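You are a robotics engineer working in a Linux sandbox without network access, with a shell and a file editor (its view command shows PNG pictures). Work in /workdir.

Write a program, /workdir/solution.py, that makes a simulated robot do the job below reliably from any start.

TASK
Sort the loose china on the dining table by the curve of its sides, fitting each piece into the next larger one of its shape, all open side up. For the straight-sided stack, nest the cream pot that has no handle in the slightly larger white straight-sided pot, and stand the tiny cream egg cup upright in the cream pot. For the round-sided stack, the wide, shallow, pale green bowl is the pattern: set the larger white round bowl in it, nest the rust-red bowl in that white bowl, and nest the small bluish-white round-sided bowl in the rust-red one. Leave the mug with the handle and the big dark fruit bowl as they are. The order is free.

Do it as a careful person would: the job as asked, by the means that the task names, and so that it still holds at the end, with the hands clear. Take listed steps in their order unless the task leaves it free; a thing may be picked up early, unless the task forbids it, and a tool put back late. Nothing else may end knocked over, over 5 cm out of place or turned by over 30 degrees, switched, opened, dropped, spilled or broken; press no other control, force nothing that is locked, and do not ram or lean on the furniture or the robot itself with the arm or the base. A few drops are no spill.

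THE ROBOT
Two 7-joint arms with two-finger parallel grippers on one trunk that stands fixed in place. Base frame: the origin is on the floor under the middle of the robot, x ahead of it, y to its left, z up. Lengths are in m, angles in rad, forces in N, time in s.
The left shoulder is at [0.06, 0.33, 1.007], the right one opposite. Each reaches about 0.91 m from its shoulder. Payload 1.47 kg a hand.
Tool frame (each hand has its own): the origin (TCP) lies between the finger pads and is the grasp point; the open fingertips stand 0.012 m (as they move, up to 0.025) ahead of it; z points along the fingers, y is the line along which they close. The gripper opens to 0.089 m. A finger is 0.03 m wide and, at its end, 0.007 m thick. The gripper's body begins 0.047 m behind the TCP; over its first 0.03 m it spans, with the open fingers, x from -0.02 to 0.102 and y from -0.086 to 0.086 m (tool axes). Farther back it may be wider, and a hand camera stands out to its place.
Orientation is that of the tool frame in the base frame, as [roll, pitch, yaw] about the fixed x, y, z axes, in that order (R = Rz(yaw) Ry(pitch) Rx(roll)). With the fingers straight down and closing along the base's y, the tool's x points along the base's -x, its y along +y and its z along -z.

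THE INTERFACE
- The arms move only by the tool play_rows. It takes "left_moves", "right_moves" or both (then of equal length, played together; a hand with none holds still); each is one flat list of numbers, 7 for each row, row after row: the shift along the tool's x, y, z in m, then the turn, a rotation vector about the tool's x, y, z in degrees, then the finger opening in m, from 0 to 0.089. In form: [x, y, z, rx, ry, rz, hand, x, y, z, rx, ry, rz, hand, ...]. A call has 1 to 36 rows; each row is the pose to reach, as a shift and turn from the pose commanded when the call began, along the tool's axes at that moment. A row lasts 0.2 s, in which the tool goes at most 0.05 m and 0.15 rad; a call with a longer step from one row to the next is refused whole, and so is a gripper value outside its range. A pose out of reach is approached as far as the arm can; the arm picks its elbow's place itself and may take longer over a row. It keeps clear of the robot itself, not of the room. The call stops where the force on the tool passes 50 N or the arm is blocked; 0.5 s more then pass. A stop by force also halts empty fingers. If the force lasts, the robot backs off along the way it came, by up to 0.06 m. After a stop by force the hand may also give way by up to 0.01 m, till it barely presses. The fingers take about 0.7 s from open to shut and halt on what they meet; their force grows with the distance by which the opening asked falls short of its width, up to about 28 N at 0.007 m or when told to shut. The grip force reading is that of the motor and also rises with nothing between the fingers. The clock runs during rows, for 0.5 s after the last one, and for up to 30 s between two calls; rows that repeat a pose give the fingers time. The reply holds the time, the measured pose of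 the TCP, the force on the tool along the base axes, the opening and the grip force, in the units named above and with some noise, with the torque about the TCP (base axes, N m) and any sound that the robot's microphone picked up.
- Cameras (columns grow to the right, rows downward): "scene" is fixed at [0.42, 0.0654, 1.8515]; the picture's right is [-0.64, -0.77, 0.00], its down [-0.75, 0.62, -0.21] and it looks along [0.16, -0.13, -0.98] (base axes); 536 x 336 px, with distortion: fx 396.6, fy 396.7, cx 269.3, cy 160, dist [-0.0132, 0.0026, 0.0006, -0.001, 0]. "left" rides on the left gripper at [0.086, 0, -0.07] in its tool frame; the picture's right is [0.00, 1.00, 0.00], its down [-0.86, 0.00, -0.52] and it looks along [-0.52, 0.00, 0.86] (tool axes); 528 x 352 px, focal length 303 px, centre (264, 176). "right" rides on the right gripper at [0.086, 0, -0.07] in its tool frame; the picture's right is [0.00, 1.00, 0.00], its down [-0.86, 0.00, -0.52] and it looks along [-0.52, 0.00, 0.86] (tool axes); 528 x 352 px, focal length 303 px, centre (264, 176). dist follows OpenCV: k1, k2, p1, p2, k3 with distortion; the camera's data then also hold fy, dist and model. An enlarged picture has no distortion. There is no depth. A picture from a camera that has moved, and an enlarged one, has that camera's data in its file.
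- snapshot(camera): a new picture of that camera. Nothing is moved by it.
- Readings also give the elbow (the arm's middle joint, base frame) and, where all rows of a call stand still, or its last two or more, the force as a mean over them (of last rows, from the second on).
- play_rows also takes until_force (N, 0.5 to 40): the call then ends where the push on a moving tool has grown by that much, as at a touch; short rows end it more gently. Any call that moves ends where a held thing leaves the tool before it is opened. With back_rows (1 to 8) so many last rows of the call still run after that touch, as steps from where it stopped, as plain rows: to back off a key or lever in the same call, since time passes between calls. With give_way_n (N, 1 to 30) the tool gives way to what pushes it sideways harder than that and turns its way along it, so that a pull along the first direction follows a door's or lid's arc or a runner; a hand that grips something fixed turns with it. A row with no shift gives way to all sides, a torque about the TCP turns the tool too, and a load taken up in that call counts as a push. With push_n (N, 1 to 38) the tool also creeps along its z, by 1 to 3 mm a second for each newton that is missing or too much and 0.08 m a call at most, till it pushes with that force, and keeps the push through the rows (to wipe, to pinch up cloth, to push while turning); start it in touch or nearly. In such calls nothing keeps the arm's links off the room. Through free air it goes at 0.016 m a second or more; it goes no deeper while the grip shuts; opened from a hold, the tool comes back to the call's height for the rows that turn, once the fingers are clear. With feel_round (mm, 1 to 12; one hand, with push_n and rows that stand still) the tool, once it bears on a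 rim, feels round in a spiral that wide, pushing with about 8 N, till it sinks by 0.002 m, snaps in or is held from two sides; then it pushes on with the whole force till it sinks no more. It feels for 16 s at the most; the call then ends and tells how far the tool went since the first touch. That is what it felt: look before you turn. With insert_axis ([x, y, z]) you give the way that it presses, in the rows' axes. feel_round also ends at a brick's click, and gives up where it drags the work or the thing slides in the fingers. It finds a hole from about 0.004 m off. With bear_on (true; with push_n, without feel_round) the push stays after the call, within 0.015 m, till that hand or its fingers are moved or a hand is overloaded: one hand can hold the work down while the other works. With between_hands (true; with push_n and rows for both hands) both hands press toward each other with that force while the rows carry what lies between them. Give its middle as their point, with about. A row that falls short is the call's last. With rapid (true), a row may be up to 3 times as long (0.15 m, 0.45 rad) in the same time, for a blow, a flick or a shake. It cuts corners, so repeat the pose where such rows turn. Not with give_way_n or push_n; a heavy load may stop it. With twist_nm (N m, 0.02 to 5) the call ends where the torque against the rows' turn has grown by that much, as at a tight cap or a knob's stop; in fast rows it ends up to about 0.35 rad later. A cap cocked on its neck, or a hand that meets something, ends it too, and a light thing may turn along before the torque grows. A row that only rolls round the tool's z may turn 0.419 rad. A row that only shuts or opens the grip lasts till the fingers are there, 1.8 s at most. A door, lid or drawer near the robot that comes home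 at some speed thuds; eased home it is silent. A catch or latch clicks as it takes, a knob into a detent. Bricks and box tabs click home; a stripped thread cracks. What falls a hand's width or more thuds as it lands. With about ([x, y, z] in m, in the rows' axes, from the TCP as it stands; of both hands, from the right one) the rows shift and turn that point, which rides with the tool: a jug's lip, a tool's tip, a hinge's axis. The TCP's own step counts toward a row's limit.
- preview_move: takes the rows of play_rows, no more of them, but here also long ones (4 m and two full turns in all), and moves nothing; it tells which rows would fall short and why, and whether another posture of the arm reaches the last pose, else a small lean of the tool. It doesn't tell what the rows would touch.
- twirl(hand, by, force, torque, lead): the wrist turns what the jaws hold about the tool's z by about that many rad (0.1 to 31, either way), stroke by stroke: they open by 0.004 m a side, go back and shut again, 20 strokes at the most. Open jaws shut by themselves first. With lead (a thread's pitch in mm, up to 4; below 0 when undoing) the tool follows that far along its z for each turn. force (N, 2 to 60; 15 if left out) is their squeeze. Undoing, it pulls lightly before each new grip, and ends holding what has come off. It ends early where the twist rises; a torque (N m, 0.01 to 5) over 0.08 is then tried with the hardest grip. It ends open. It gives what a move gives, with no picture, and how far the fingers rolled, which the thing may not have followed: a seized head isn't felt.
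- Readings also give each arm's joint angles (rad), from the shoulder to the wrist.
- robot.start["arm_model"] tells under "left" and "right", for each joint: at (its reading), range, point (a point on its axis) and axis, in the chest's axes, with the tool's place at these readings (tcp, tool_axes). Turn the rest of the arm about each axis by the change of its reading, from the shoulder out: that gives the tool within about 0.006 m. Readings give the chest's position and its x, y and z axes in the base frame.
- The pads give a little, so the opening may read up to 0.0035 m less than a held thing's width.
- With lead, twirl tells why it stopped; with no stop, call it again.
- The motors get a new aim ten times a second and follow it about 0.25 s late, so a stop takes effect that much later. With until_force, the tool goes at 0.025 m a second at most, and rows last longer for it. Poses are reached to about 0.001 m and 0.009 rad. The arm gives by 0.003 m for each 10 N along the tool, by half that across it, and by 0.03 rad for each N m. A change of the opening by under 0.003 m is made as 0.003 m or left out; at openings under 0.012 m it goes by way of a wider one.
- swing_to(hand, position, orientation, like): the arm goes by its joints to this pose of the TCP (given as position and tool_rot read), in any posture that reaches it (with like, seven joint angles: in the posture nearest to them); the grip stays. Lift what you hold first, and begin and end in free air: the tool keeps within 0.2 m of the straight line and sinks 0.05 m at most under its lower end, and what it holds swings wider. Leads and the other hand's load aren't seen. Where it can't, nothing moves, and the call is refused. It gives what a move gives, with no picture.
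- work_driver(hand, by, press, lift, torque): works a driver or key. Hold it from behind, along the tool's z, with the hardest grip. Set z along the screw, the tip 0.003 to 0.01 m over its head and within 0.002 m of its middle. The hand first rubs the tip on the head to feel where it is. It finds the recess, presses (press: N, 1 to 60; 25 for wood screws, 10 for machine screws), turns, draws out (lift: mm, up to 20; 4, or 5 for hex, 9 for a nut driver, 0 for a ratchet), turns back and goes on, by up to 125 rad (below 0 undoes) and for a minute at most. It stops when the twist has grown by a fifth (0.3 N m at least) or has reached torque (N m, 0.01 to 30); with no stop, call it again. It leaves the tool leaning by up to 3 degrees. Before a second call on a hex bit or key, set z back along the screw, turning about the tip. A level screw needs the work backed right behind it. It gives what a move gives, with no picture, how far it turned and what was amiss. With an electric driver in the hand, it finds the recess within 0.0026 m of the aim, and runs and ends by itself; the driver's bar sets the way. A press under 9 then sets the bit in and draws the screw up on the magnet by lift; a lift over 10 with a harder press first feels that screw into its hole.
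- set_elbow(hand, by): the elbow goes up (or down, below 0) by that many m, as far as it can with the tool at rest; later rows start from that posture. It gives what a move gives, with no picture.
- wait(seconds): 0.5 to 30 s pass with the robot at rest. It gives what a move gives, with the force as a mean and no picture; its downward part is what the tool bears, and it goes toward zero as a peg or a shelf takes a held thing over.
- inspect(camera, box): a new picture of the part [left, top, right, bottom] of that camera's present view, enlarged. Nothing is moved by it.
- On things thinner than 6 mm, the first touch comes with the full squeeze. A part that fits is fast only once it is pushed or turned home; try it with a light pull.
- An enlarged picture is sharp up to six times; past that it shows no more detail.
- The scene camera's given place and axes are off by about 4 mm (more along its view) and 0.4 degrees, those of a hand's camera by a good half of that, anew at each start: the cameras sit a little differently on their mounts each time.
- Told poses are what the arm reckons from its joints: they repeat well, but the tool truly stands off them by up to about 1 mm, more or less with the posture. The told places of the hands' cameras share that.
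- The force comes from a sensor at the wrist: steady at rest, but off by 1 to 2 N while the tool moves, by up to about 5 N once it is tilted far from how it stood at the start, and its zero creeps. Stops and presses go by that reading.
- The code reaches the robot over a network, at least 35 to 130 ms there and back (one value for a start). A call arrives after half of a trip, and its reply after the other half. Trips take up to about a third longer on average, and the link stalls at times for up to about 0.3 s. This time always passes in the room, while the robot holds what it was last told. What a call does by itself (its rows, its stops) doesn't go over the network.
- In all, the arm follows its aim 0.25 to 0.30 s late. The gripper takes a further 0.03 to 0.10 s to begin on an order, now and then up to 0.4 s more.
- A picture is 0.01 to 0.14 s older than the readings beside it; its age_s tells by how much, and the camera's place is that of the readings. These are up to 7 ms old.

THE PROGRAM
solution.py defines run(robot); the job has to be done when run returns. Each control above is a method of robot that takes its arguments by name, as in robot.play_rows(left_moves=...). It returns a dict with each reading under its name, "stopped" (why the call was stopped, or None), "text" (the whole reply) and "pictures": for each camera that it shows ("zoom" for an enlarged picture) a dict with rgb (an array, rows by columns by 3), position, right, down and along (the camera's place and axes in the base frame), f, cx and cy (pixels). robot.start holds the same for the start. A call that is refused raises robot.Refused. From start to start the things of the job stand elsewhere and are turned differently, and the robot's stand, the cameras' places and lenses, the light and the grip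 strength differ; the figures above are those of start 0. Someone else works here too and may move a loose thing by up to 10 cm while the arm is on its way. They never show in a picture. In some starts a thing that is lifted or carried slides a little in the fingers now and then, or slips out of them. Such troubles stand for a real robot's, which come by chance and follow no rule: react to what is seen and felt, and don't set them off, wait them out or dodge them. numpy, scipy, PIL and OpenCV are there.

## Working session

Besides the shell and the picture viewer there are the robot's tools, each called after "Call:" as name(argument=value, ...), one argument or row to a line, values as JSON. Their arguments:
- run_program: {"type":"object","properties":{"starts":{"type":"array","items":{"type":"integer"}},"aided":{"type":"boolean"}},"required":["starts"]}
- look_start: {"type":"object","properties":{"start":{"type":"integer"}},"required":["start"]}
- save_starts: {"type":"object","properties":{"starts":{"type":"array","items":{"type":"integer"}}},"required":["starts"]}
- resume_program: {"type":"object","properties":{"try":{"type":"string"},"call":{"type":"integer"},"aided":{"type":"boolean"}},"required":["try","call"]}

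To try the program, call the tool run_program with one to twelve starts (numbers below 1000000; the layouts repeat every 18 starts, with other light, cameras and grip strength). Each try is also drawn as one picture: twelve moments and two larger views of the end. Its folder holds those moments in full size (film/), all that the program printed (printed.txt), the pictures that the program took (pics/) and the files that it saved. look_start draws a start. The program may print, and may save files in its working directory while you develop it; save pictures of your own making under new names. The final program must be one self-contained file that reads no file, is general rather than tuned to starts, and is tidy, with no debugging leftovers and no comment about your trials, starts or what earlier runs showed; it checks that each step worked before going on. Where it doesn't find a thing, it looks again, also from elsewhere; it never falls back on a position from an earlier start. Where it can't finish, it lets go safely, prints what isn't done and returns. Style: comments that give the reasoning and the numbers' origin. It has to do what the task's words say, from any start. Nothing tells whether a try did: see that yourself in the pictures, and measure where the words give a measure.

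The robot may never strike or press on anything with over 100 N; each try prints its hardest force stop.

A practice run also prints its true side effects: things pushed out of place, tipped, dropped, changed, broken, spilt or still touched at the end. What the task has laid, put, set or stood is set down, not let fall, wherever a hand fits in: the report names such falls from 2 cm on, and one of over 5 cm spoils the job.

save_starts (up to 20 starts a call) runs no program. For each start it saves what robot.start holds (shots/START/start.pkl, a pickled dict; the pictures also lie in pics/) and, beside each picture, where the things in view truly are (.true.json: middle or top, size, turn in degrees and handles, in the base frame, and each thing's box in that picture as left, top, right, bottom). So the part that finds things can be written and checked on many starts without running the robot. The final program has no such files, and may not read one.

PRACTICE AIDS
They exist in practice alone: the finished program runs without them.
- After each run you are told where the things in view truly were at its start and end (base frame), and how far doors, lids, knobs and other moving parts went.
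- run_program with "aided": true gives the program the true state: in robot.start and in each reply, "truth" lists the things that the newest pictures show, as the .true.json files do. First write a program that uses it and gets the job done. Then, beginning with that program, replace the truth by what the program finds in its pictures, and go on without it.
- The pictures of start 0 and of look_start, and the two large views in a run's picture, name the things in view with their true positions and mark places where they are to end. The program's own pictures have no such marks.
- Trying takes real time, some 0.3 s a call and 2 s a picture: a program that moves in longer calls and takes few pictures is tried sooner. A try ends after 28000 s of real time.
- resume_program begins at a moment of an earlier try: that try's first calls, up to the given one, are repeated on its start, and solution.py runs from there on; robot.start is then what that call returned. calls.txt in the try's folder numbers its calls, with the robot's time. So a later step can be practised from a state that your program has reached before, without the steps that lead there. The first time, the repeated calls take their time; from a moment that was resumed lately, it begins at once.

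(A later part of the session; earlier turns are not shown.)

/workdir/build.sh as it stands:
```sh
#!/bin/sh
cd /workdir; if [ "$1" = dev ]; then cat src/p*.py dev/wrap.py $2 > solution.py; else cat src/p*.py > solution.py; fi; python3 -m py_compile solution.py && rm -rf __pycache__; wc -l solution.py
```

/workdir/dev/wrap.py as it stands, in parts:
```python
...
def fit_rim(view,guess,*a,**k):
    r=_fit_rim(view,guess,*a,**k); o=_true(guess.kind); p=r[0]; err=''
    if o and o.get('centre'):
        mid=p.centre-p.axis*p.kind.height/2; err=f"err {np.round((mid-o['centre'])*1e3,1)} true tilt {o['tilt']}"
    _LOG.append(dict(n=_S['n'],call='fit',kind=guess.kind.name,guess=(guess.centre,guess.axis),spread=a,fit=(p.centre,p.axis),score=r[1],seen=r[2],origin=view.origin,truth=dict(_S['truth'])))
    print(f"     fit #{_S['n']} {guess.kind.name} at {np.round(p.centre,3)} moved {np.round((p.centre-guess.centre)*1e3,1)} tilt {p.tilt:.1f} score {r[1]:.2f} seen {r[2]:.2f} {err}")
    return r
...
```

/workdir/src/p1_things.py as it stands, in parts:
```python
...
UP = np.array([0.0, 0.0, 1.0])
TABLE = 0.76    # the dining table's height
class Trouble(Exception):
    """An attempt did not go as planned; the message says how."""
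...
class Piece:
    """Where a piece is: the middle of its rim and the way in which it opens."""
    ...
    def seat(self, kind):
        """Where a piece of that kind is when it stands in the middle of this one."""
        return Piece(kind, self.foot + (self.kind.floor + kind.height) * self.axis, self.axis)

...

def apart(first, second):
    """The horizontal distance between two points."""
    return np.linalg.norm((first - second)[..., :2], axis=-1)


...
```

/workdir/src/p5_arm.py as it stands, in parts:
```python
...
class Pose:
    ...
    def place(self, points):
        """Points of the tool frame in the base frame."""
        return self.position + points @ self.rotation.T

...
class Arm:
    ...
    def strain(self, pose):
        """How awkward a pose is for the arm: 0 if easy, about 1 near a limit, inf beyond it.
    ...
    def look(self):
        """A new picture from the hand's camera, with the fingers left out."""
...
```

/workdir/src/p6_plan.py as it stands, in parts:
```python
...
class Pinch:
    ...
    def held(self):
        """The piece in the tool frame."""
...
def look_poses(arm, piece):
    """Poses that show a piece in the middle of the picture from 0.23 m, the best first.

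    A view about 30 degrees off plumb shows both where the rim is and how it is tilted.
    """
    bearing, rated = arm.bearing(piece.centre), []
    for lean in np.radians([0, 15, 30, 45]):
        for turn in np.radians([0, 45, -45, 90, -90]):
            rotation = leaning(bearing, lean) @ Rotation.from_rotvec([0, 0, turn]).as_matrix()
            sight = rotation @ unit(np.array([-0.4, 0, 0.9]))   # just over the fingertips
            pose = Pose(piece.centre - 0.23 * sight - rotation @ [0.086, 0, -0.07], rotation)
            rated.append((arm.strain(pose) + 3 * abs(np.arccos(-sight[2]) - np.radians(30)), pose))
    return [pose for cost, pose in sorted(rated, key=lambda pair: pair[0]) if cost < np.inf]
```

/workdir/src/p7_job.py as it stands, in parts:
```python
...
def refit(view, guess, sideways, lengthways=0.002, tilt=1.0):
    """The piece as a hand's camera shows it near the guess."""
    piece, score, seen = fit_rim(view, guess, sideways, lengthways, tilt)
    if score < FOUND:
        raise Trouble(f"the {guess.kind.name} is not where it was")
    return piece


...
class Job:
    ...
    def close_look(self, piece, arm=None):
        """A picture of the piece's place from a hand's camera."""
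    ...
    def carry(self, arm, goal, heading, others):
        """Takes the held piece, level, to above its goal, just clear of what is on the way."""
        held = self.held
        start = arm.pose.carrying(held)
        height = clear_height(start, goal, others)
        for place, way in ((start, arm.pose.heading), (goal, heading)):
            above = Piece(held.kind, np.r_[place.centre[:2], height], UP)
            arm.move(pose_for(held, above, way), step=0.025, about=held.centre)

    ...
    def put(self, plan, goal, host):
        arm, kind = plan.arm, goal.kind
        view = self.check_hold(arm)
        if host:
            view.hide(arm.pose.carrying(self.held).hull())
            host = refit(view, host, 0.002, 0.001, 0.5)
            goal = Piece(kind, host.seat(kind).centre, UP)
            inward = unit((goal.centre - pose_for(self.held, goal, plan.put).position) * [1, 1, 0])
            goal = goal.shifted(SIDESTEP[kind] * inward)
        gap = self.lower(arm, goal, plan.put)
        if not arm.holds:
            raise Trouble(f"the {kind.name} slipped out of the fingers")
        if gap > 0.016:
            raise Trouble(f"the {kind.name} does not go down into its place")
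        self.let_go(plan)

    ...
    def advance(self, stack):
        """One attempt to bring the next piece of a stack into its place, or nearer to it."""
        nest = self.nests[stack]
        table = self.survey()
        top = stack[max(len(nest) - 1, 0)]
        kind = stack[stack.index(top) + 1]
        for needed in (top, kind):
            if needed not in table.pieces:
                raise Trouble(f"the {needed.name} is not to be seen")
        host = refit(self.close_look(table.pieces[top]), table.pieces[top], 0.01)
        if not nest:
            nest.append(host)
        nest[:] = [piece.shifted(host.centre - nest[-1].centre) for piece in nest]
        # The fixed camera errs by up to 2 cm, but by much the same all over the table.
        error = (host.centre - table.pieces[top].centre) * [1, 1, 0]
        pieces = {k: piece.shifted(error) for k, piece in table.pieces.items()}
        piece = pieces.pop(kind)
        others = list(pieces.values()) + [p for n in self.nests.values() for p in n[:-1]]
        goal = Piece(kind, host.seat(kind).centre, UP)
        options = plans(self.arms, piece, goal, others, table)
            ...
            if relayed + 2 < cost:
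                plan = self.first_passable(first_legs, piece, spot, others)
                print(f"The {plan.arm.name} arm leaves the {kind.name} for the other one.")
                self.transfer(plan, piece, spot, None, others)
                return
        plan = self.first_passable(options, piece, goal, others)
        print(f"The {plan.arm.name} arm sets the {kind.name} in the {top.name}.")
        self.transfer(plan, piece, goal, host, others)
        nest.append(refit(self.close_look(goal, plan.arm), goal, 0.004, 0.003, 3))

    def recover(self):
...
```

```bash
cd /workdir; cat > dev/show.sh <<'EOF'
#!/bin/sh
# printed log without the survey's fits
grep -v '^$' /workdir/runs/$1*/printed.txt | grep -v 'SURVEY' | cut -c1-${2:-190}
EOF
chmod +x dev/show.sh; dev/show.sh 012 | head -150
```

```text
   #1 t4.7 swing l 0r p[0.3799, 0.5801, 1.0299] F[0.3, 0.0, -0.2] q[-2.3, 0.9, 2.1, 2.1, -0.7, 1.6, 0.6] op 0.0887 0.1 
   #2 t10.0 swing r 0r p[0.3793, -0.5799, 1.03] F[-0.2, 0.4, -0.3] q[-2.3, 0.9, 2.1, 2.1, -0.7, 1.6, 0.6] op 0.0887 0.0 
     fit #4 white pot at [ 0.747 -0.11   0.819] moved [-0.8 -1.2 -0.6] tilt 0.2 score 0.66 seen 1.00 
     fit #5 white pot at [ 0.821 -0.286  0.82 ] moved [0.9 1.2 0.1] tilt 0.4 score 0.34 seen 1.00 
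     fit #6 cream pot at [0.531 0.024 0.814] moved [ 1.6  1.1 -0.9] tilt 0.6 score 0.62 seen 1.00 err [-0.3 -5.5 -1.4] true tilt 0
     fit #7 egg cup at [ 0.529 -0.064  0.808] moved [ 1.4 -0.8  0.4] tilt 0.2 score 0.68 seen 1.00 err [-0.5 -5.   0.4] true tilt 0
     fit #8 pale green bowl at [0.808 0.104 0.806] moved [ 1.1 -0.9 -0.6] tilt 0.6 score 0.61 seen 1.00 
     fit #9 white bowl at [ 0.589 -0.209  0.815] moved [-1.   0.2 -0.8] tilt 0.4 score 0.67 seen 1.00 err [-0.3 -5.  -0.8] true tilt 0
     fit #10 rust-red bowl at [0.597 0.195 0.82 ] moved [ 0.4  0.6 -0.9] tilt 0.3 score 0.57 seen 1.00 err [-0.6 -5.6 -1.4] true tilt 0
     fit #10 small bluish-white bowl at [ 0.832 -0.296  0.806] moved [ 2.3 -1.4 -0. ] tilt 0.1 score 0.69 seen 1.00 err [-1.5 -4.3 -0. ] true tilt 0
     fit #10 small bluish-white bowl at [ 0.746 -0.111  0.806] moved [-3.7 -0.2 -0.3] tilt 1.0 score 0.37 seen 1.00 err [-87.6 180.5  -0.3] true tilt 0
   #12 t18.9 play_ r 22r p[0.7097, -0.1136, 0.9546] F[-0.5, 0.1, -0.4] q[-0.4, 1.1, 1.4, 1.3, -1.2, 1.3, -1.0] op 0.0887 0.1 
     fit #13 white pot at [ 0.747 -0.104  0.82 ] moved [-0.3  6.4  0.2] tilt 0.2 score 0.64 seen 1.00 err [-1.3  1.2 -0.5] true tilt 0
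The right arm sets the cream pot in the white pot.
  PLAN right side 1 slant 0 pick 57 put 98 cost 0.5
   #15 t22.3 play_ r 8r p[0.4911, 0.0556, 0.9099] F[-1.2, 0.4, 0.3] q[-0.2, 0.9, 1.3, 1.6, -1.0, 1.4, 0.3] op 0.0241 0.1 | [0.532, 0.029, 0.788] tilt 0 z [0.76, 0.815] 
     fit #16 cream pot at [0.531 0.03  0.817] moved [-0.  -0.5  2.4] tilt 0.7 score 0.64 seen 0.92 err [-0.6  0.3  1.1] true tilt 0
   #17 t23.8 play_ r 2r p[0.4966, 0.0512, 0.8584] F[-0.1, 0.0, -0.1] q[-0.2, 1.0, 1.3, 1.7, -1.1, 1.3, 0.4] op 0.0241 0.0 | [0.532, 0.029, 0.788] tilt 0 z [0.76, 0.815] 
     fit #18 cream pot at [0.531 0.029 0.817] moved [-0.2 -0.2  0.1] tilt 0.4 score 0.61 seen 0.85 err [-0.9  0.3  1.2] true tilt 0
   #19 t24.9 play_ r 1r p[0.4979, 0.0505, 0.8495] F[-0.7, 0.7, 0.1] q[-0.2, 1.0, 1.3, 1.7, -1.1, 1.3, 0.4] op 0.0241 0.1 | [0.532, 0.029, 0.788] tilt 0 z [0.76, 0.815] 
   #20 t26.8 play_ r 6r p[0.4996, 0.0496, 0.8289] F[-0.2, 0.2, -0.1] q[-0.2, 1.0, 1.2, 1.7, -1.1, 1.3, 0.4] op 0.0241 0.1 | [0.532, 0.029, 0.788] tilt 0 z [0.76, 0.815] 
   #21 t27.8 play_ r 1r p[0.4996, 0.0493, 0.8288] F[-0.6, 0.0, 0.1] q[-0.2, 1.0, 1.2, 1.7, -1.1, 1.3, 0.4] op 0.0072 28.0 | [0.531, 0.027, 0.788] tilt 0 z [0.76, 0.816] 
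   #22 t29.1 play_ r 3r p[0.4994, 0.0494, 0.8488] F[-0.3, 0.4, -1.6] q[-0.2, 1.0, 1.3, 1.7, -1.1, 1.3, 0.4] op 0.0072 27.9 | [0.531, 0.027, 0.808] tilt 0 z [0.78, 0.836] 
     fit #23 cream pot at [0.529 0.027 0.837] moved [-1.5 -2.2  0.5] tilt 0.6 score 0.60 seen 0.68 err [-1.6  0.5  1.6] true tilt 0
   #24 t30.6 play_ r 3r p[0.4993, 0.0494, 0.9061] F[-0.2, 0.3, -1.8] q[-0.2, 0.9, 1.3, 1.6, -1.0, 1.4, 0.3] op 0.0072 27.4 | [0.53, 0.027, 0.865] tilt 1 z [0.837, 0.893] 
   #25 t33.6 play_ r 11r p[0.7098, -0.1057, 0.9051] F[-0.3, 0.0, -1.2] q[-0.3, 1.1, 1.3, 1.1, -1.1, 1.4, -0.9] op 0.0072 28.3 | [0.748, -0.103, 0.864] tilt 0 z [0.836, 0.892] 
     fit #26 cream pot at [ 0.747 -0.102  0.893] moved [ 0.1  0.4 -0.3] tilt 0.5 score 0.59 seen 0.68 err [-1.1  0.4  1.9] true tilt 0
     fit #26 white pot at [ 0.747 -0.105  0.82 ] moved [ 0.8 -1.   0.9] tilt 0.2 score 0.66 seen 0.54 err [-0.6  0.3  0.4] true tilt 0
   #27 t35.2 play_ r 1r p[0.7133, -0.1082, 0.9049] F[0.1, 0.2, -1.5] q[-0.3, 1.1, 1.3, 1.1, -1.1, 1.4, -0.9] op 0.0072 27.7 | [0.751, -0.105, 0.864] tilt 1 z [0.836, 0.892] 
   #28 t39.2 play_ r 20r p[0.7128, -0.1078, 0.8459] F[-0.7, 0.0, -1.0] q[-0.3, 1.2, 1.2, 1.2, -1.2, 1.3, -0.9] op 0.0072 27.9 | [0.751, -0.104, 0.805] tilt 0 z [0.777, 0.833] stopped in row 
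   #29 t40.3 play_ r 1r p[0.7133, -0.1079, 0.8471] F[0.6, -0.4, 2.0] q[-0.3, 1.2, 1.2, 1.2, -1.2, 1.3, -0.9] op 0.0165 0.2 | [0.747, -0.106, 0.793] tilt 0 z [0.765, 0.82] 
   #30 t42.5 play_ r 8r p[0.7034, -0.1087, 0.9305] F[-0.4, 0.0, -0.2] q[-0.3, 1.1, 1.3, 1.1, -1.1, 1.4, -0.9] op 0.0165 0.2 | [0.747, -0.106, 0.793] tilt 0 z [0.765, 0.82] 
   #32 t43.7 play_ r 2r p[0.7095, -0.108, 0.955] F[-0.5, 0.2, 0.0] q[-0.4, 1.0, 1.4, 1.3, -1.1, 1.3, -1.1] op 0.0887 0.0 
     fit #33 cream pot at [ 0.746 -0.105  0.822] moved [-0.7 -1.5  3. ] tilt 1.1 score 0.79 seen 1.00 err [-0.4  0.8  2. ] true tilt 0
   #34 t46.9 swing r 0r p[0.38, -0.58, 1.0301] F[-0.7, 0.0, -0.3] q[-2.3, 0.9, 2.1, 2.1, -0.7, 1.6, 0.6] op 0.0887 0.0 
     fit #36 egg cup at [ 0.529 -0.064  0.808] moved [ 1.5 -0.8  0.4] tilt 0.2 score 0.68 seen 1.00 err [-0.5 -5.   0.4] true tilt 0
     fit #37 cream pot at [ 0.745 -0.111  0.823] moved [-2.   0.1  0.2] tilt 0.4 score 0.77 seen 1.00 err [-1.9 -4.9  2.2] true tilt 0
     fit #38 pale green bowl at [0.808 0.104 0.806] moved [ 1.2 -1.1 -1. ] tilt 0.4 score 0.60 seen 1.00 err [-1.7 -6.  -0.5] true tilt 0
     fit #39 white bowl at [ 0.588 -0.209  0.816] moved [-1.   0.4 -0.3] tilt 0.2 score 0.67 seen 1.00 err [-0.6 -4.7 -0.3] true tilt 0
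     fit #40 rust-red bowl at [0.597 0.195 0.82 ] moved [ 0.4  0.6 -1. ] tilt 0.3 score 0.56 seen 1.00 err [-0.6 -5.6 -1.5] true tilt 0
     fit #41 small bluish-white bowl at [ 0.833 -0.296  0.806] moved [ 2.3  1.  -0.3] tilt 0.2 score 0.67 seen 1.00 err [-1.4 -4.5 -0.3] true tilt 0
   #43 t54.8 play_ r 22r p[0.7063, -0.1129, 0.9582] F[-0.4, 0.4, -0.5] q[-0.4, 1.0, 1.4, 1.3, -1.2, 1.3, -1.0] op 0.0887 0.1 
     fit #44 cream pot at [ 0.746 -0.105  0.823] moved [0.8 5.8 0.5] tilt 0.4 score 0.80 seen 1.00 err [-1.   1.   2.7] true tilt 0
The right arm sets the egg cup in the cream pot.
  PLAN right side 1 slant 0 pick 30 put 98 cost 1.0
   #46 t58.8 play_ r 12r p[0.518, -0.0373, 0.9017] F[-0.2, 0.1, -0.6] q[-0.4, 0.8, 1.4, 1.8, -0.9, 1.3, 0.6] op 0.0241 0.1 | [0.53, -0.059, 0.784] tilt 0 z [0.76, 0.808] 
     fit #47 egg cup at [ 0.528 -0.058  0.809] moved [-1.8 -0.1  1.1] tilt 0.3 score 0.67 seen 1.00 err [-1.6  0.7  1.5] true tilt 0
   #48 t60.2 play_ r 2r p[0.5178, -0.0393, 0.8521] F[-0.4, 0.1, -0.3] q[-0.4, 0.9, 1.3, 1.8, -1.0, 1.2, 0.7] op 0.0241 0.0 | [0.585, -0.061, 0.784] tilt 0 z [0.76, 0.808] 
     fit #49 egg cup at [ 0.528 -0.06   0.81 ] moved [-0.4 -2.2  0.5] tilt 0.6 score 0.09 seen 0.82 err [-57.7   0.4   2. ] true tilt 0
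Trying again: the egg cup is not where it was.
   #50 t61.3 play_ r 1r p[0.5176, -0.0392, 0.8521] F[-0.5, 0.0, -0.3] q[-0.4, 0.9, 1.3, 1.8, -1.0, 1.2, 0.7] op 0.0241 0.1 | [0.617, -0.061, 0.784] tilt 0 z [0.76, 0.808] 
   #51 t63.2 play_ r 6r p[0.5178, -0.0395, 0.9203] F[-0.2, -0.1, -0.6] q[-0.5, 0.8, 1.4, 1.8, -0.9, 1.4, 0.6] op 0.0241 0.1 | [0.617, -0.061, 0.784] tilt 0 z [0.76, 0.808] 
   #52 t66.1 swing r 0r p[0.3796, -0.5802, 1.0303] F[-0.4, -0.1, -0.1] q[-2.3, 0.8, 2.1, 2.1, -0.7, 1.5, 0.6] op 0.0241 0.0 | [0.617, -0.061, 0.784] tilt 0 z [0.76, 0.808] 
     fit #54 egg cup at [ 0.616 -0.067  0.808] moved [0.2 1.5 0.1] tilt 0.3 score 0.68 seen 1.00 err [-0.7 -5.7  0.1] true tilt 0
     fit #55 cream pot at [ 0.745 -0.111  0.823] moved [-2.   0.   0.1] tilt 0.4 score 0.77 seen 1.00 err [-2.  -4.8  2.8] true tilt 0
     fit #56 pale green bowl at [0.808 0.104 0.806] moved [ 0.9 -1.1 -0.6] tilt 0.3 score 0.61 seen 1.00 err [-1.9 -6.  -0.1] true tilt 0
     fit #57 white bowl at [ 0.588 -0.209  0.815] moved [-1.   0.2 -0.8] tilt 0.5 score 0.67 seen 1.00 err [-0.3 -5.  -0.8] true tilt 0
     fit #58 rust-red bowl at [0.596 0.195 0.82 ] moved [ 0.3  0.6 -1. ] tilt 0.4 score 0.56 seen 1.00 err [-0.6 -5.6 -1.5] true tilt 0
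     fit #59 small bluish-white bowl at [ 0.832 -0.296  0.806] moved [ 2.1 -1.5  0. ] tilt 0.1 score 0.68 seen 1.00 err [-1.6 -4.5  0. ] true tilt 0
   #61 t74.3 play_ r 22r p[0.7089, -0.1144, 0.9579] F[0.0, 0.0, 0.0] q[-0.4, 1.0, 1.3, 1.3, -1.1, 1.3, -1.1] op 0.0887 0.2 
     fit #62 cream pot at [ 0.745 -0.104  0.823] moved [0.1 7.1 0.2] tilt 0.0 score 0.80 seen 1.00 err [-2.1  2.4  3. ] true tilt 0
The right arm sets the egg cup in the cream pot.
  PLAN right side -1 slant 0 pick 26 put -52 cost 1.0
   #64 t78.8 play_ r 13r p[0.6267, -0.0821, 0.9019] F[-0.4, 0.0, -0.3] q[-0.4, 1.0, 1.2, 1.4, -0.8, 1.4, 0.4] op 0.0235 0.1 | [0.617, -0.061, 0.784] tilt 0 z [0.76, 0.808] 
     fit #65 egg cup at [ 0.615 -0.061  0.809] moved [-0.8 -1.6  0.7] tilt 0.2 score 0.64 seen 1.00 err [-1.5 -0.1  0.8] true tilt 0
   #66 t80.2 play_ r 2r p[0.6243, -0.0799, 0.8507] F[-0.7, 0.2, 0.5] q[-0.4, 1.0, 1.2, 1.5, -0.9, 1.3, 0.4] op 0.0235 0.1 | [0.617, -0.061, 0.784] tilt 0 z [0.76, 0.808] 
     fit #67 egg cup at [ 0.615 -0.06   0.81 ] moved [0.1 0.7 0.8] tilt 0.3 score 0.56 seen 0.83 err [-1.4  0.6  1.6] true tilt 0
   #68 t81.3 play_ r 1r p[0.6247, -0.0793, 0.843] F[-0.4, 0.1, -0.3] q[-0.4, 1.0, 1.2, 1.5, -0.9, 1.3, 0.4] op 0.0235 0.1 | [0.617, -0.061, 0.784] tilt 0 z [0.76, 0.808] 
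   #69 t83.4 play_ r 7r p[0.6239, -0.0779, 0.8193] F[-0.4, 0.3, -0.1] q[-0.4, 1.1, 1.1, 1.5, -0.9, 1.2, 0.4] op 0.0235 0.1 | [0.617, -0.061, 0.784] tilt 0 z [0.76, 0.808] 
   #70 t84.4 play_ r 1r p[0.6237, -0.0779, 0.8193] F[-0.9, 0.0, 0.4] q[-0.4, 1.1, 1.1, 1.5, -0.9, 1.2, 0.4] op 0.0104 27.4 | [0.616, -0.061, 0.784] tilt 1 z [0.76, 0.809] 
   #71 t85.7 play_ r 3r p[0.6237, -0.0774, 0.8395] F[-0.6, 0.1, -1.3] q[-0.4, 1.0, 1.2, 1.5, -0.9, 1.2, 0.4] op 0.0104 27.8 | [0.616, -0.061, 0.805] tilt 1 z [0.78, 0.829] 
     fit #72 egg cup at [ 0.614 -0.061  0.83 ] moved [-1.2 -0.7  0.4] tilt 0.7 score 0.54 seen 0.57 err [-1.4  0.3  2.2] true tilt 1
   #73 t87.2 play_ r 3r p[0.6241, -0.0771, 0.9004] F[-0.1, 0.2, -0.7] q[-0.4, 1.0, 1.2, 1.4, -0.8, 1.4, 0.4] op 0.0104 27.9 | [0.616, -0.061, 0.866] tilt 0 z [0.841, 0.89] 
   #74 t90.3 play_ r 12r p[0.73, -0.1169, 0.8993] F[-0.4, -0.2, -0.8] q[-0.1, 1.1, 0.9, 0.9, -0.8, 1.4, 1.5] op 0.0104 28.0 | [0.745, -0.106, 0.865] tilt 1 z [0.84, 0.889] 
     fit #75 egg cup at [ 0.745 -0.105  0.89 ] moved [ 0.1 -0.5  0.1] tilt 0.3 score 0.70 seen 0.54 err [-0.5  1.4  1. ] true tilt 1
     fit #75 cream pot at [ 0.746 -0.106  0.823] moved [ 1.1 -2.2 -0.2] tilt 0.1 score 0.76 seen 0.67 err [-1.1  0.3  2.8] true tilt 0
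   #76 t91.6 play_ r 1r p[0.7337, -0.1168, 0.9004] F[-0.4, -0.4, -0.4] q[-0.1, 1.1, 0.9, 0.8, -0.8, 1.4, 1.5] op 0.0104 27.5 | [0.749, -0.106, 0.866] tilt 1 z [0.841, 0.89] 
   #77 t96.3 play_ r 19r p[0.7345, -0.1155, 0.829] F[0.1, 0.2, 0.7] q[-0.1, 1.1, 0.8, 1.0, -0.8, 1.3, 1.5] op 0.0104 28.4 | [0.75, -0.105, 0.794] tilt 1 z [0.77, 0.819] stopped in row 19 (ri
   #78 t97.3 play_ r 1r p[0.7347, -0.1151, 0.8294] F[0.6, 1.4, 0.7] q[-0.1, 1.1, 0.8, 0.9, -0.8, 1.3, 1.5] op 0.0191 0.0 | [0.747, -0.107, 0.794] tilt 0 z [0.77, 0.818] 
   #79 t99.6 play_ r 8r p[0.7303, -0.1184, 0.9135] F[-0.3, 0.1, 0.1] q[-0.0, 1.0, 0.8, 0.8, -0.7, 1.4, 1.4] op 0.0197 0.1 | [0.746, -0.108, 0.794] tilt 0 z [0.77, 0.818] 
   #81 t105.1 play_ r 24r p[0.7079, -0.1085, 0.9578] F[-0.4, 0.0, -0.3] q[-0.4, 0.9, 1.2, 1.3, -1.0, 1.2, -1.1] op 0.0887 0.0 
     fit #82 egg cup at [ 0.744 -0.106  0.822] moved [-0.5 -2.6  0.9] tilt 0.6 score 0.81 seen 1.00 err [-1.4  1.8  4.4] true tilt 0
   #83 t108.3 swing r 0r p[0.3792, -0.5798, 1.0302] F[-0.2, 0.0, -0.2] q[-2.3, 0.9, 2.1, 2.1, -0.7, 1.6, 0.6] op 0.0887 0.1 
     fit #85 egg cup at [ 0.743 -0.112  0.822] moved [-1.1  1.2 -0.2] tilt 0.1 score 0.79 seen 1.00 err [-2.5 -4.2  4.2] true tilt 0
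     fit #86 pale green bowl at [0.808 0.104 0.806] moved [ 1.1 -1.  -0.6] tilt 0.6 score 0.61 seen 1.00 err [-1.9 -5.9 -0.1] true tilt 0
     fit #87 white bowl at [ 0.588 -0.209  0.816] moved [-1.1  0.3 -0.4] tilt 0.1 score 0.67 seen 1.00 err [-0.6 -4.8 -0.4] true tilt 0
     fit #88 rust-red bowl at [0.596 0.195 0.82 ] moved [ 0.3  0.6 -1.1] tilt 0.5 score 0.57 seen 1.00 err [-0.5 -5.7 -1.6] true tilt 0
     fit #89 small bluish-white bowl at [ 0.833 -0.297  0.806] moved [ 2.3  0.9 -0.3] tilt 0.2 score 0.67 seen 1.00 err [-1.4 -4.6 -0.3] true tilt 0
   #91 t115.0 play_ l 17r p[0.7431, 0.1318, 0.9267] F[0.6, 0.9, 0.9] q[-0.4, 0.7, 0.9, 1.6, -0.9, 0.6, 2.1] op 0.0887 0.1 
     fit #92 pale green bowl at [0.808 0.109 0.806] moved [-0.7  4.7 -0.6] tilt 0.4 score 0.66 seen 0.79 err [-2.3 -1.2 -0.6] true tilt 0
The left arm sets the white bowl in the pale green bowl.
  PLAN left side 1 slant 0 pick 15 put 44 cost 0.5
   #94 t118.3 play_ l 9r p[0.5625, -0.109, 0.9005] F[1.1, -0.1, 0.3] q[-0.1, 0.9, 1.1, 1.5, -0.8, 1.0, 1.4] op 0.0235 0.1 | [0.589, -0.204, 0.788] tilt 0 z [0.76, 0.816] 
     fit #95 white bowl at [ 0.586 -0.204  0.817] moved [-1.9  0.6  1. ] tilt 0.2 score 0.70 seen 0.89 err [-3.2  0.4  0.6] true tilt 0
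   #96 t119.7 play_ l 2r p[0.5643, -0.1231, 0.8568] F[0.3, -0.4, 0.2] q[-0.1, 1.0, 1.1, 1.5, -0.8, 0.9, 1.4] op 0.0241 0.1 | [0.589, -0.204, 0.788] tilt 0 z [0.76, 0.816] 
     fit #97 white bowl at [ 0.587 -0.203  0.816] moved [ 1.   1.  -0.7] tilt 0.4 score 0.68 seen 0.86 err [-2.2  1.2 -0.1] true tilt 0
   #98 t120.8 play_ l 1r p[0.566, -0.1229, 0.8482] F[-0.2, -0.2, 0.2] q[-0.1, 1.0, 1.1, 1.5, -0.8, 0.9, 1.4] op 0.0235 0.0 | [0.589, -0.204, 0.788] tilt 0 z [0.76, 0.816] 
   #99 t123.0 play_ l 8r p[0.5686, -0.1323, 0.8187] F[-0.1, -0.4, 0.5] q[-0.0, 1.1, 1.0, 1.5, -0.9, 0.8, 1.4] op 0.0235 0.0 | [0.589, -0.204, 0.788] tilt 0 z [0.76, 0.816] 
   #100 t124.0 play_ l 1r p[0.5686, -0.1324, 0.8192] F[0.4, -0.3, 2.0] q[-0.0, 1.1, 1.0, 1.5, -0.9, 0.8, 1.4] op 0.0061 27.7 | [0.587, -0.202, 0.788] tilt 0 z [0.76, 0.817] 
   #101 t125.3 play_ l 3r p[0.5677, -0.1323, 0.8388] F[-0.7, -0.1, -2.3] q[-0.0, 1.0, 1.0, 1.5, -0.9, 0.9, 1.4] op 0.0061 28.2 | [0.586, -0.202, 0.806] tilt 1 z [0.776, 0.836] 
     fit #102 white bowl at [ 0.585 -0.202  0.834] moved [-0.7  0.1 -0.6] tilt 1.1 score 0.68 seen 0.54 err [-2.   1.2  0.4] true tilt 1
   #103 t126.8 play_ l 3r p[0.5675, -0.1325, 0.9023] F[-0.1, 0.1, -2.8] q[-0.1, 1.0, 1.1, 1.4, -0.8, 1.0, 1.4] op 0.0061 27.3 | [0.586, -0.202, 0.871] tilt 1 z [0.841, 0.9] 
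   #104 t130.7 play_ l 15r p[0.7586, 0.1628, 0.9017] F[0.3, -0.2, -2.5] q[-0.4, 1.0, 1.0, 1.3, -0.7, 1.0, 1.3] op 0.0061 27.4 | [0.809, 0.11, 0.871] tilt 0 z [0.842, 0.899] 
     fit #105 white bowl at [0.807 0.111 0.899] moved [-0.7  1.2 -0.2] tilt 0.2 score 0.62 seen 0.54 err [-2.   0.8  1. ] true tilt 0
     fit #105 pale green bowl at [0.808 0.111 0.806] moved [0.1 2.4 0.2] tilt 0.3 score 0.49 seen 0.30 err [-2.3  1.2 -0.4] true tilt 0
   #106 t131.9 play_ l 1r p[0.7593, 0.1637, 0.9016] F[-0.3, -0.2, -2.3] q[-0.4, 1.0, 1.0, 1.2, -0.7, 1.0, 1.3] op 0.0061 28.0 | [0.809, 0.111, 0.87] tilt 0 z [0.841, 0.899] 
   #107 t136.8 play_ l 21r p[0.7597, 0.1632, 0.826] F[0.1, -0.3, -0.9] q[-0.4, 1.1, 1.0, 1.3, -0.8, 0.9, 1.3] op 0.0061 27.6 | [0.81, 0.11, 0.795] tilt 0 z [0.767, 0.824] stopped in row 21 (
   #108 t137.9 play_ l 1r p[0.7598, 0.1632, 0.8262] F[0.0, -0.2, 0.4] q[-0.4, 1.1, 1.0, 1.3, -0.8, 0.9, 1.3] op 0.0148 0.0 | [0.81, 0.11, 0.795] tilt 0 z [0.767, 0.823] 
   #109 t140.2 play_ l 8r p[0.74, 0.1836, 0.9066] F[-0.1, -0.2, 0.6] q[-0.5, 0.9, 1.0, 1.4, -0.7, 0.9, 1.3] op 0.0148 0.0 | [0.81, 0.11, 0.795] tilt 0 z [0.767, 0.823] 
   #111 t145.5 play_ l 23r p[0.7373, 0.1214, 0.9436] F[-0.2, -1.1, 0.1] q[-0.5, 0.9, 1.2, 1.5, -1.2, 0.9, -0.9] op 0.0884 0.1 
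     fit #112 white bowl at [0.81  0.113 0.824] moved [2.9 3.6 2.2] tilt 0.7 score 0.78 seen 1.00 err [0.2 2.9 1.1] true tilt 0
   #113 t148.6 swing l 0r p[0.3799, 0.5804, 1.0299] F[0.0, -0.1, 0.3] q[-2.3, 0.9, 2.1, 2.1, -0.7, 1.6, 0.6] op 0.0884 0.1 
     fit #115 egg cup at [ 0.743 -0.112  0.822] moved [-1.1  1.2 -0.2] tilt 0.1 score 0.79 seen 1.00 err [-2.6 -4.2  4.2] true tilt 0
     fit #116 rust-red bowl at [0.596 0.195 0.82 ] moved [ 0.3  0.5 -1. ] tilt 0.5 score 0.57 seen 1.00 err [-0.6 -5.7 -1.5] true tilt 0
     fit #117 small bluish-white bowl at [ 0.832 -0.296  0.806] moved [ 2.2 -1.5 -0.1] tilt 0.2 score 0.68 seen 1.00 err [-1.5 -4.5 -0.1] true tilt 0
     fit #118 white bowl at [0.808 0.104 0.825] moved [-0.3 -0.5  0.7] tilt 0.4 score 0.78 seen 1.00 err [-1.9 -5.7  1.8] true tilt 0
   #120 t155.0 play_ l 17r p[0.7444, 0.1313, 0.9466] F[0.4, 0.2, 0.5] q[-0.4, 0.7, 0.9, 1.5, -0.8, 0.7, 2.0] op 0.0884 0.2 
     fit #121 white bowl at [0.807 0.11  0.824] moved [-0.9  5.5 -0.9] tilt 0.6 score 0.80 seen 1.00 err [-2.9 -0.2  0.8] true tilt 0
The left arm sets the rust-red bowl in the white bowl.
  PLAN left side 1 slant 0 pick -34 put 54 cost 0.6
   #123 t159.9 play_ l 16r p[0.6447, 0.2767, 0.9087] F[0.6, -0.2, 0.3] q[-0.8, 1.1, 1.4, 1.4, -0.8, 1.5, -0.1] op 0.0235 0.1 | [0.597, 0.2, 0.791] tilt 0 z [0.76, 0.821] 
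     fit #124 rust-red bowl at [0.595 0.202 0.821] moved [-0.5  2.2  0.9] tilt 0.3 score 0.66 seen 0.89 err [-2.1  2.3 -0.6] true tilt 0
   #125 t161.2 play_ l 2r p[0.6382, 0.2655, 0.8613] F[0.0, -0.3, 0.2] q[-0.8, 1.1, 1.3, 1.5, -0.8, 1.4, -0.1] op 0.0235 0.1 | [0.597, 0.2, 0.791] tilt 0 z [0.76, 0.821] 
     fit #126 rust-red bowl at [0.596 0.202 0.822] moved [ 0.7 -0.1  1.1] tilt 0.3 score 0.68 seen 0.85 err [-1.5  2.2  0.6] true tilt 0
   #127 t162.4 play_ l 1r p[0.638, 0.2648, 0.8551] F[0.2, -0.6, 0.1] q[-0.8, 1.1, 1.3, 1.5, -0.8, 1.4, -0.1] op 0.0235 0.1 | [0.597, 0.2, 0.791] tilt 0 z [0.76, 0.821] 
   #128 t164.5 play_ l 7r p[0.633, 0.2587, 0.8298] F[0.1, -0.4, 0.1] q[-0.8, 1.1, 1.3, 1.5, -0.8, 1.3, -0.0] op 0.0235 0.0 | [0.597, 0.2, 0.791] tilt 0 z [0.76, 0.821] 
   #129 t165.6 play_ l 1r p[0.6331, 0.2586, 0.8307] F[1.0, -1.5, 2.0] q[-0.8, 1.1, 1.3, 1.5, -0.8, 1.3, -0.0] op 0.0064 28.2 | [0.596, 0.201, 0.791] tilt 1 z [0.759, 0.823] 
   #130 t166.8 play_ l 3r p[0.6327, 0.2593, 0.8493] F[0.1, -0.4, -2.1] q[-0.8, 1.1, 1.3, 1.5, -0.8, 1.4, -0.0] op 0.0064 28.4 | [0.596, 0.203, 0.807] tilt 3 z [0.772, 0.842] 
     fit #131 rust-red bowl at [0.594 0.204 0.838] moved [-1.4  0.8 -1.6] tilt 2.3 score 0.62 seen 0.59 err [-1.5  1.8  1. ] true tilt 3
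   #132 t168.4 play_ l 3r p[0.6336, 0.2596, 0.9144] F[0.0, -0.5, -2.3] q[-0.8, 1.1, 1.4, 1.4, -0.7, 1.5, -0.1] op 0.0064 27.7 | [0.596, 0.201, 0.875] tilt 0 z [0.844, 0.906] 
   #133 t171.8 play_ l 13r p[0.7533, 0.1513, 0.914] F[0.0, -0.4, -2.0] q[-0.4, 1.0, 1.0, 1.2, -0.7, 1.1, 1.5] op 0.0064 27.9 | [0.809, 0.111, 0.874] tilt 1 z [0.843, 0.905] 
     fit #134 rust-red bowl at [0.807 0.112 0.906] moved [-0.2  2.4 -0.2] tilt 0.4 score 0.61 seen 0.54 err [-2.2  1.   1.2] true tilt 1
     fit #134 white bowl at [0.808 0.111 0.823] moved [ 1.2  1.3 -0.3] tilt 0.6 score 0.73 seen 0.47 err [-1.8  1.1  0.5] true tilt 0
   #135 t173.2 play_ l 1r p[0.7546, 0.1513, 0.913] F[-0.1, -0.5, -1.7] q[-0.4, 1.0, 1.0, 1.2, -0.7, 1.1, 1.5] op 0.0064 27.3 | [0.81, 0.11, 0.874] tilt 0 z [0.842, 0.905] 
   #136 t177.4 play_ l 19r p[0.7553, 0.1506, 0.8497] F[-0.6, 0.4, -1.2] q[-0.4, 1.0, 0.9, 1.3, -0.8, 0.9, 1.5] op 0.0064 28.2 | [0.811, 0.109, 0.811] tilt 0 z [0.78, 0.842] stopped in row 18
   #137 t178.5 play_ l 1r p[0.7553, 0.1501, 0.8509] F[-0.6, 0.1, 2.0] q[-0.3, 1.0, 0.9, 1.3, -0.8, 0.9, 1.5] op 0.0159 0.1 | [0.809, 0.111, 0.805] tilt 0 z [0.774, 0.835] 
   #138 t180.9 play_ l 8r p[0.7363, 0.1671, 0.9306] F[0.0, -0.2, 0.2] q[-0.4, 0.9, 1.0, 1.3, -0.7, 1.0, 1.5] op 0.0159 0.0 | [0.809, 0.111, 0.805] tilt 0 z [0.774, 0.835] 
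   #140 t183.6 play_ l 24r p[0.7342, 0.153, 0.9382] F[0.3, -0.2, -0.2] q[0.1, 1.2, 0.9, 0.4, -0.8, 1.7, 0.4] op 0.0887 0.0 
Trying again: the left arm falls short of its aim.
   #141 t184.8 play_ l 1r p[0.7342, 0.153, 0.9393] F[-0.2, -0.3, 0.3] q[0.1, 1.2, 0.9, 0.4, -0.8, 1.7, 0.4] op 0.0244 0.0 | [0.809, 0.111, 0.805] tilt 0 z [0.774, 0.835] 
   #142 t185.7 play_ l 1r p[0.7342, 0.153, 0.9392] F[0.1, -0.2, 0.2] q[0.1, 1.2, 0.9, 0.4, -0.8, 1.7, 0.4] op 0.0244 0.1 | [0.809, 0.111, 0.805] tilt 0 z [0.774, 0.835] 
   #143 t189.2 swing l 0r p[0.3796, 0.5798, 1.0303] F[-0.3, -0.6, 0.5] q[-2.3, 0.9, 2.1, 2.1, -0.7, 1.6, 0.6] op 0.0244 0.1 | [0.809, 0.111, 0.805] tilt 0 z [0.774, 0.835] 
     fit #145 egg cup at [ 0.743 -0.112  0.823] moved [-1.2 -1.2  0.1] tilt 0.1 score 0.79 seen 1.00 err [-2.6 -4.1  4.5] true tilt 0
     fit #146 rust-red bowl at [0.812 0.106 0.824] moved [-2.7 -1.2  2.8] tilt 1.6 score 0.64 seen 1.00 err [  3.6  -4.8 -11.7] true tilt 0
     fit #147 small bluish-white bowl at [ 0.832 -0.296  0.806] moved [ 2.2 -1.5 -0.2] tilt 0.3 score 0.68 seen 1.00 err [-1.5 -4.5 -0.2] true tilt 0
Trying again: the white bowl is not to be seen.
     fit #149 egg cup at [ 0.743 -0.112  0.822] moved [-1.1  1.2 -0.1] tilt 0.0 score 0.79 seen 1.00 err [-2.6 -4.2  4.3] true tilt 0
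     fit #150 rust-red bowl at [0.812 0.106 0.824] moved [-0.2 -1.3  2.5] tilt 1.7 score 0.64 seen 1.00 err [  3.6  -5.1 -12. ] true tilt 0
     fit #151 small bluish-white bowl at [ 0.832 -0.296  0.806] moved [ 2.1 -1.6 -0.1] tilt 0.2 score 0.68 seen 1.00 err [-1.6 -4.5 -0.1] true tilt 0
Trying again: the white bowl is not to be seen.
```

```bash
cd /workdir; python3 - <<'EOF'
s=open('src/p7_job.py').read()
s=s.replace('''        nest.append(refit(self.close_look(goal, plan.arm), goal, 0.004, 0.003, 3))
''','''        nest.append(self.seated(plan.arm.look(), goal))

    def seated(self, view, goal):
        """The piece in its seat, provided that the picture shows it there, upright."""
        piece = refit(view, goal, 0.004, 0.003, 3)
        if piece.tilt > 7 or piece.centre[2] - goal.centre[2] > 0.007:
            raise Trouble(f"the {goal.kind.name} sits crooked")
        return upright(piece, goal.centre[2])
''')
s=s.replace('''            host = refit(view, host, 0.002, 0.001, 0.5)
            goal = Piece(kind, host.seat(kind).centre, UP)
''','''            goal = upright(refit(view, host, 0.002, 0.001, 0.5), host.centre[2]).seat(kind)
''')
a=s.index("        for needed in (top, kind):"); b=s.index("        if not nest:\n")
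s=s[:a]+'''        if nest and kind in table.pieces and apart(table.pieces[kind].centre, nest[-1].centre) < top.radius:
            goal = nest[-1].seat(kind)
            nest.append(self.seated(self.close_look(goal), goal))
            return
        for needed in (top, kind):
            if needed not in table.pieces:
                raise Trouble(f"the {needed.name} is not to be seen")
        host = refit(self.close_look(table.pieces[top]), table.pieces[top], 0.01)
        host = upright(host, nest[-1].centre[2] if nest else TABLE + top.height)
'''+s[b:]
s=s.replace("goal = Piece(kind, host.seat(kind).centre, UP)","goal = host.seat(kind)")
s=s.replace("above = Piece(held.kind, np.r_[place.centre[:2], height], UP)","above = upright(place, height)")
open('src/p7_job.py','w').write(s)
s=open('src/p1_things.py').read()
s=s.replace('''def apart(''','''def upright(piece, height):
    """The piece set level, with its rim at that height."""
    return Piece(piece.kind, np.r_[piece.centre[:2], height], UP)


def apart(''')
open('src/p1_things.py','w').write(s)
s=open('src/p6_plan.py').read()
s=s.replace("rated.append((arm.strain(pose) + 3 * abs(np.arccos(-sight[2]) - np.radians(30)), pose))","slant = abs(np.arccos(-sight[2]) - np.radians(30))\n            rated.append((2 * arm.strain(pose) + 2 * slant + 0.2 * abs(turn), pose))")
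open('src/p6_plan.py','w').write(s)
s=open('dev/wrap.py').read()
s=s.replace('''    print(f"     fit #''','''    print(f"     {'SURVEY' if view.origin[2]>1.5 else ''}fit #''')
open('dev/wrap.py','w').write(s)
EOF
./build.sh dev
```

```text
1017 solution.py
```

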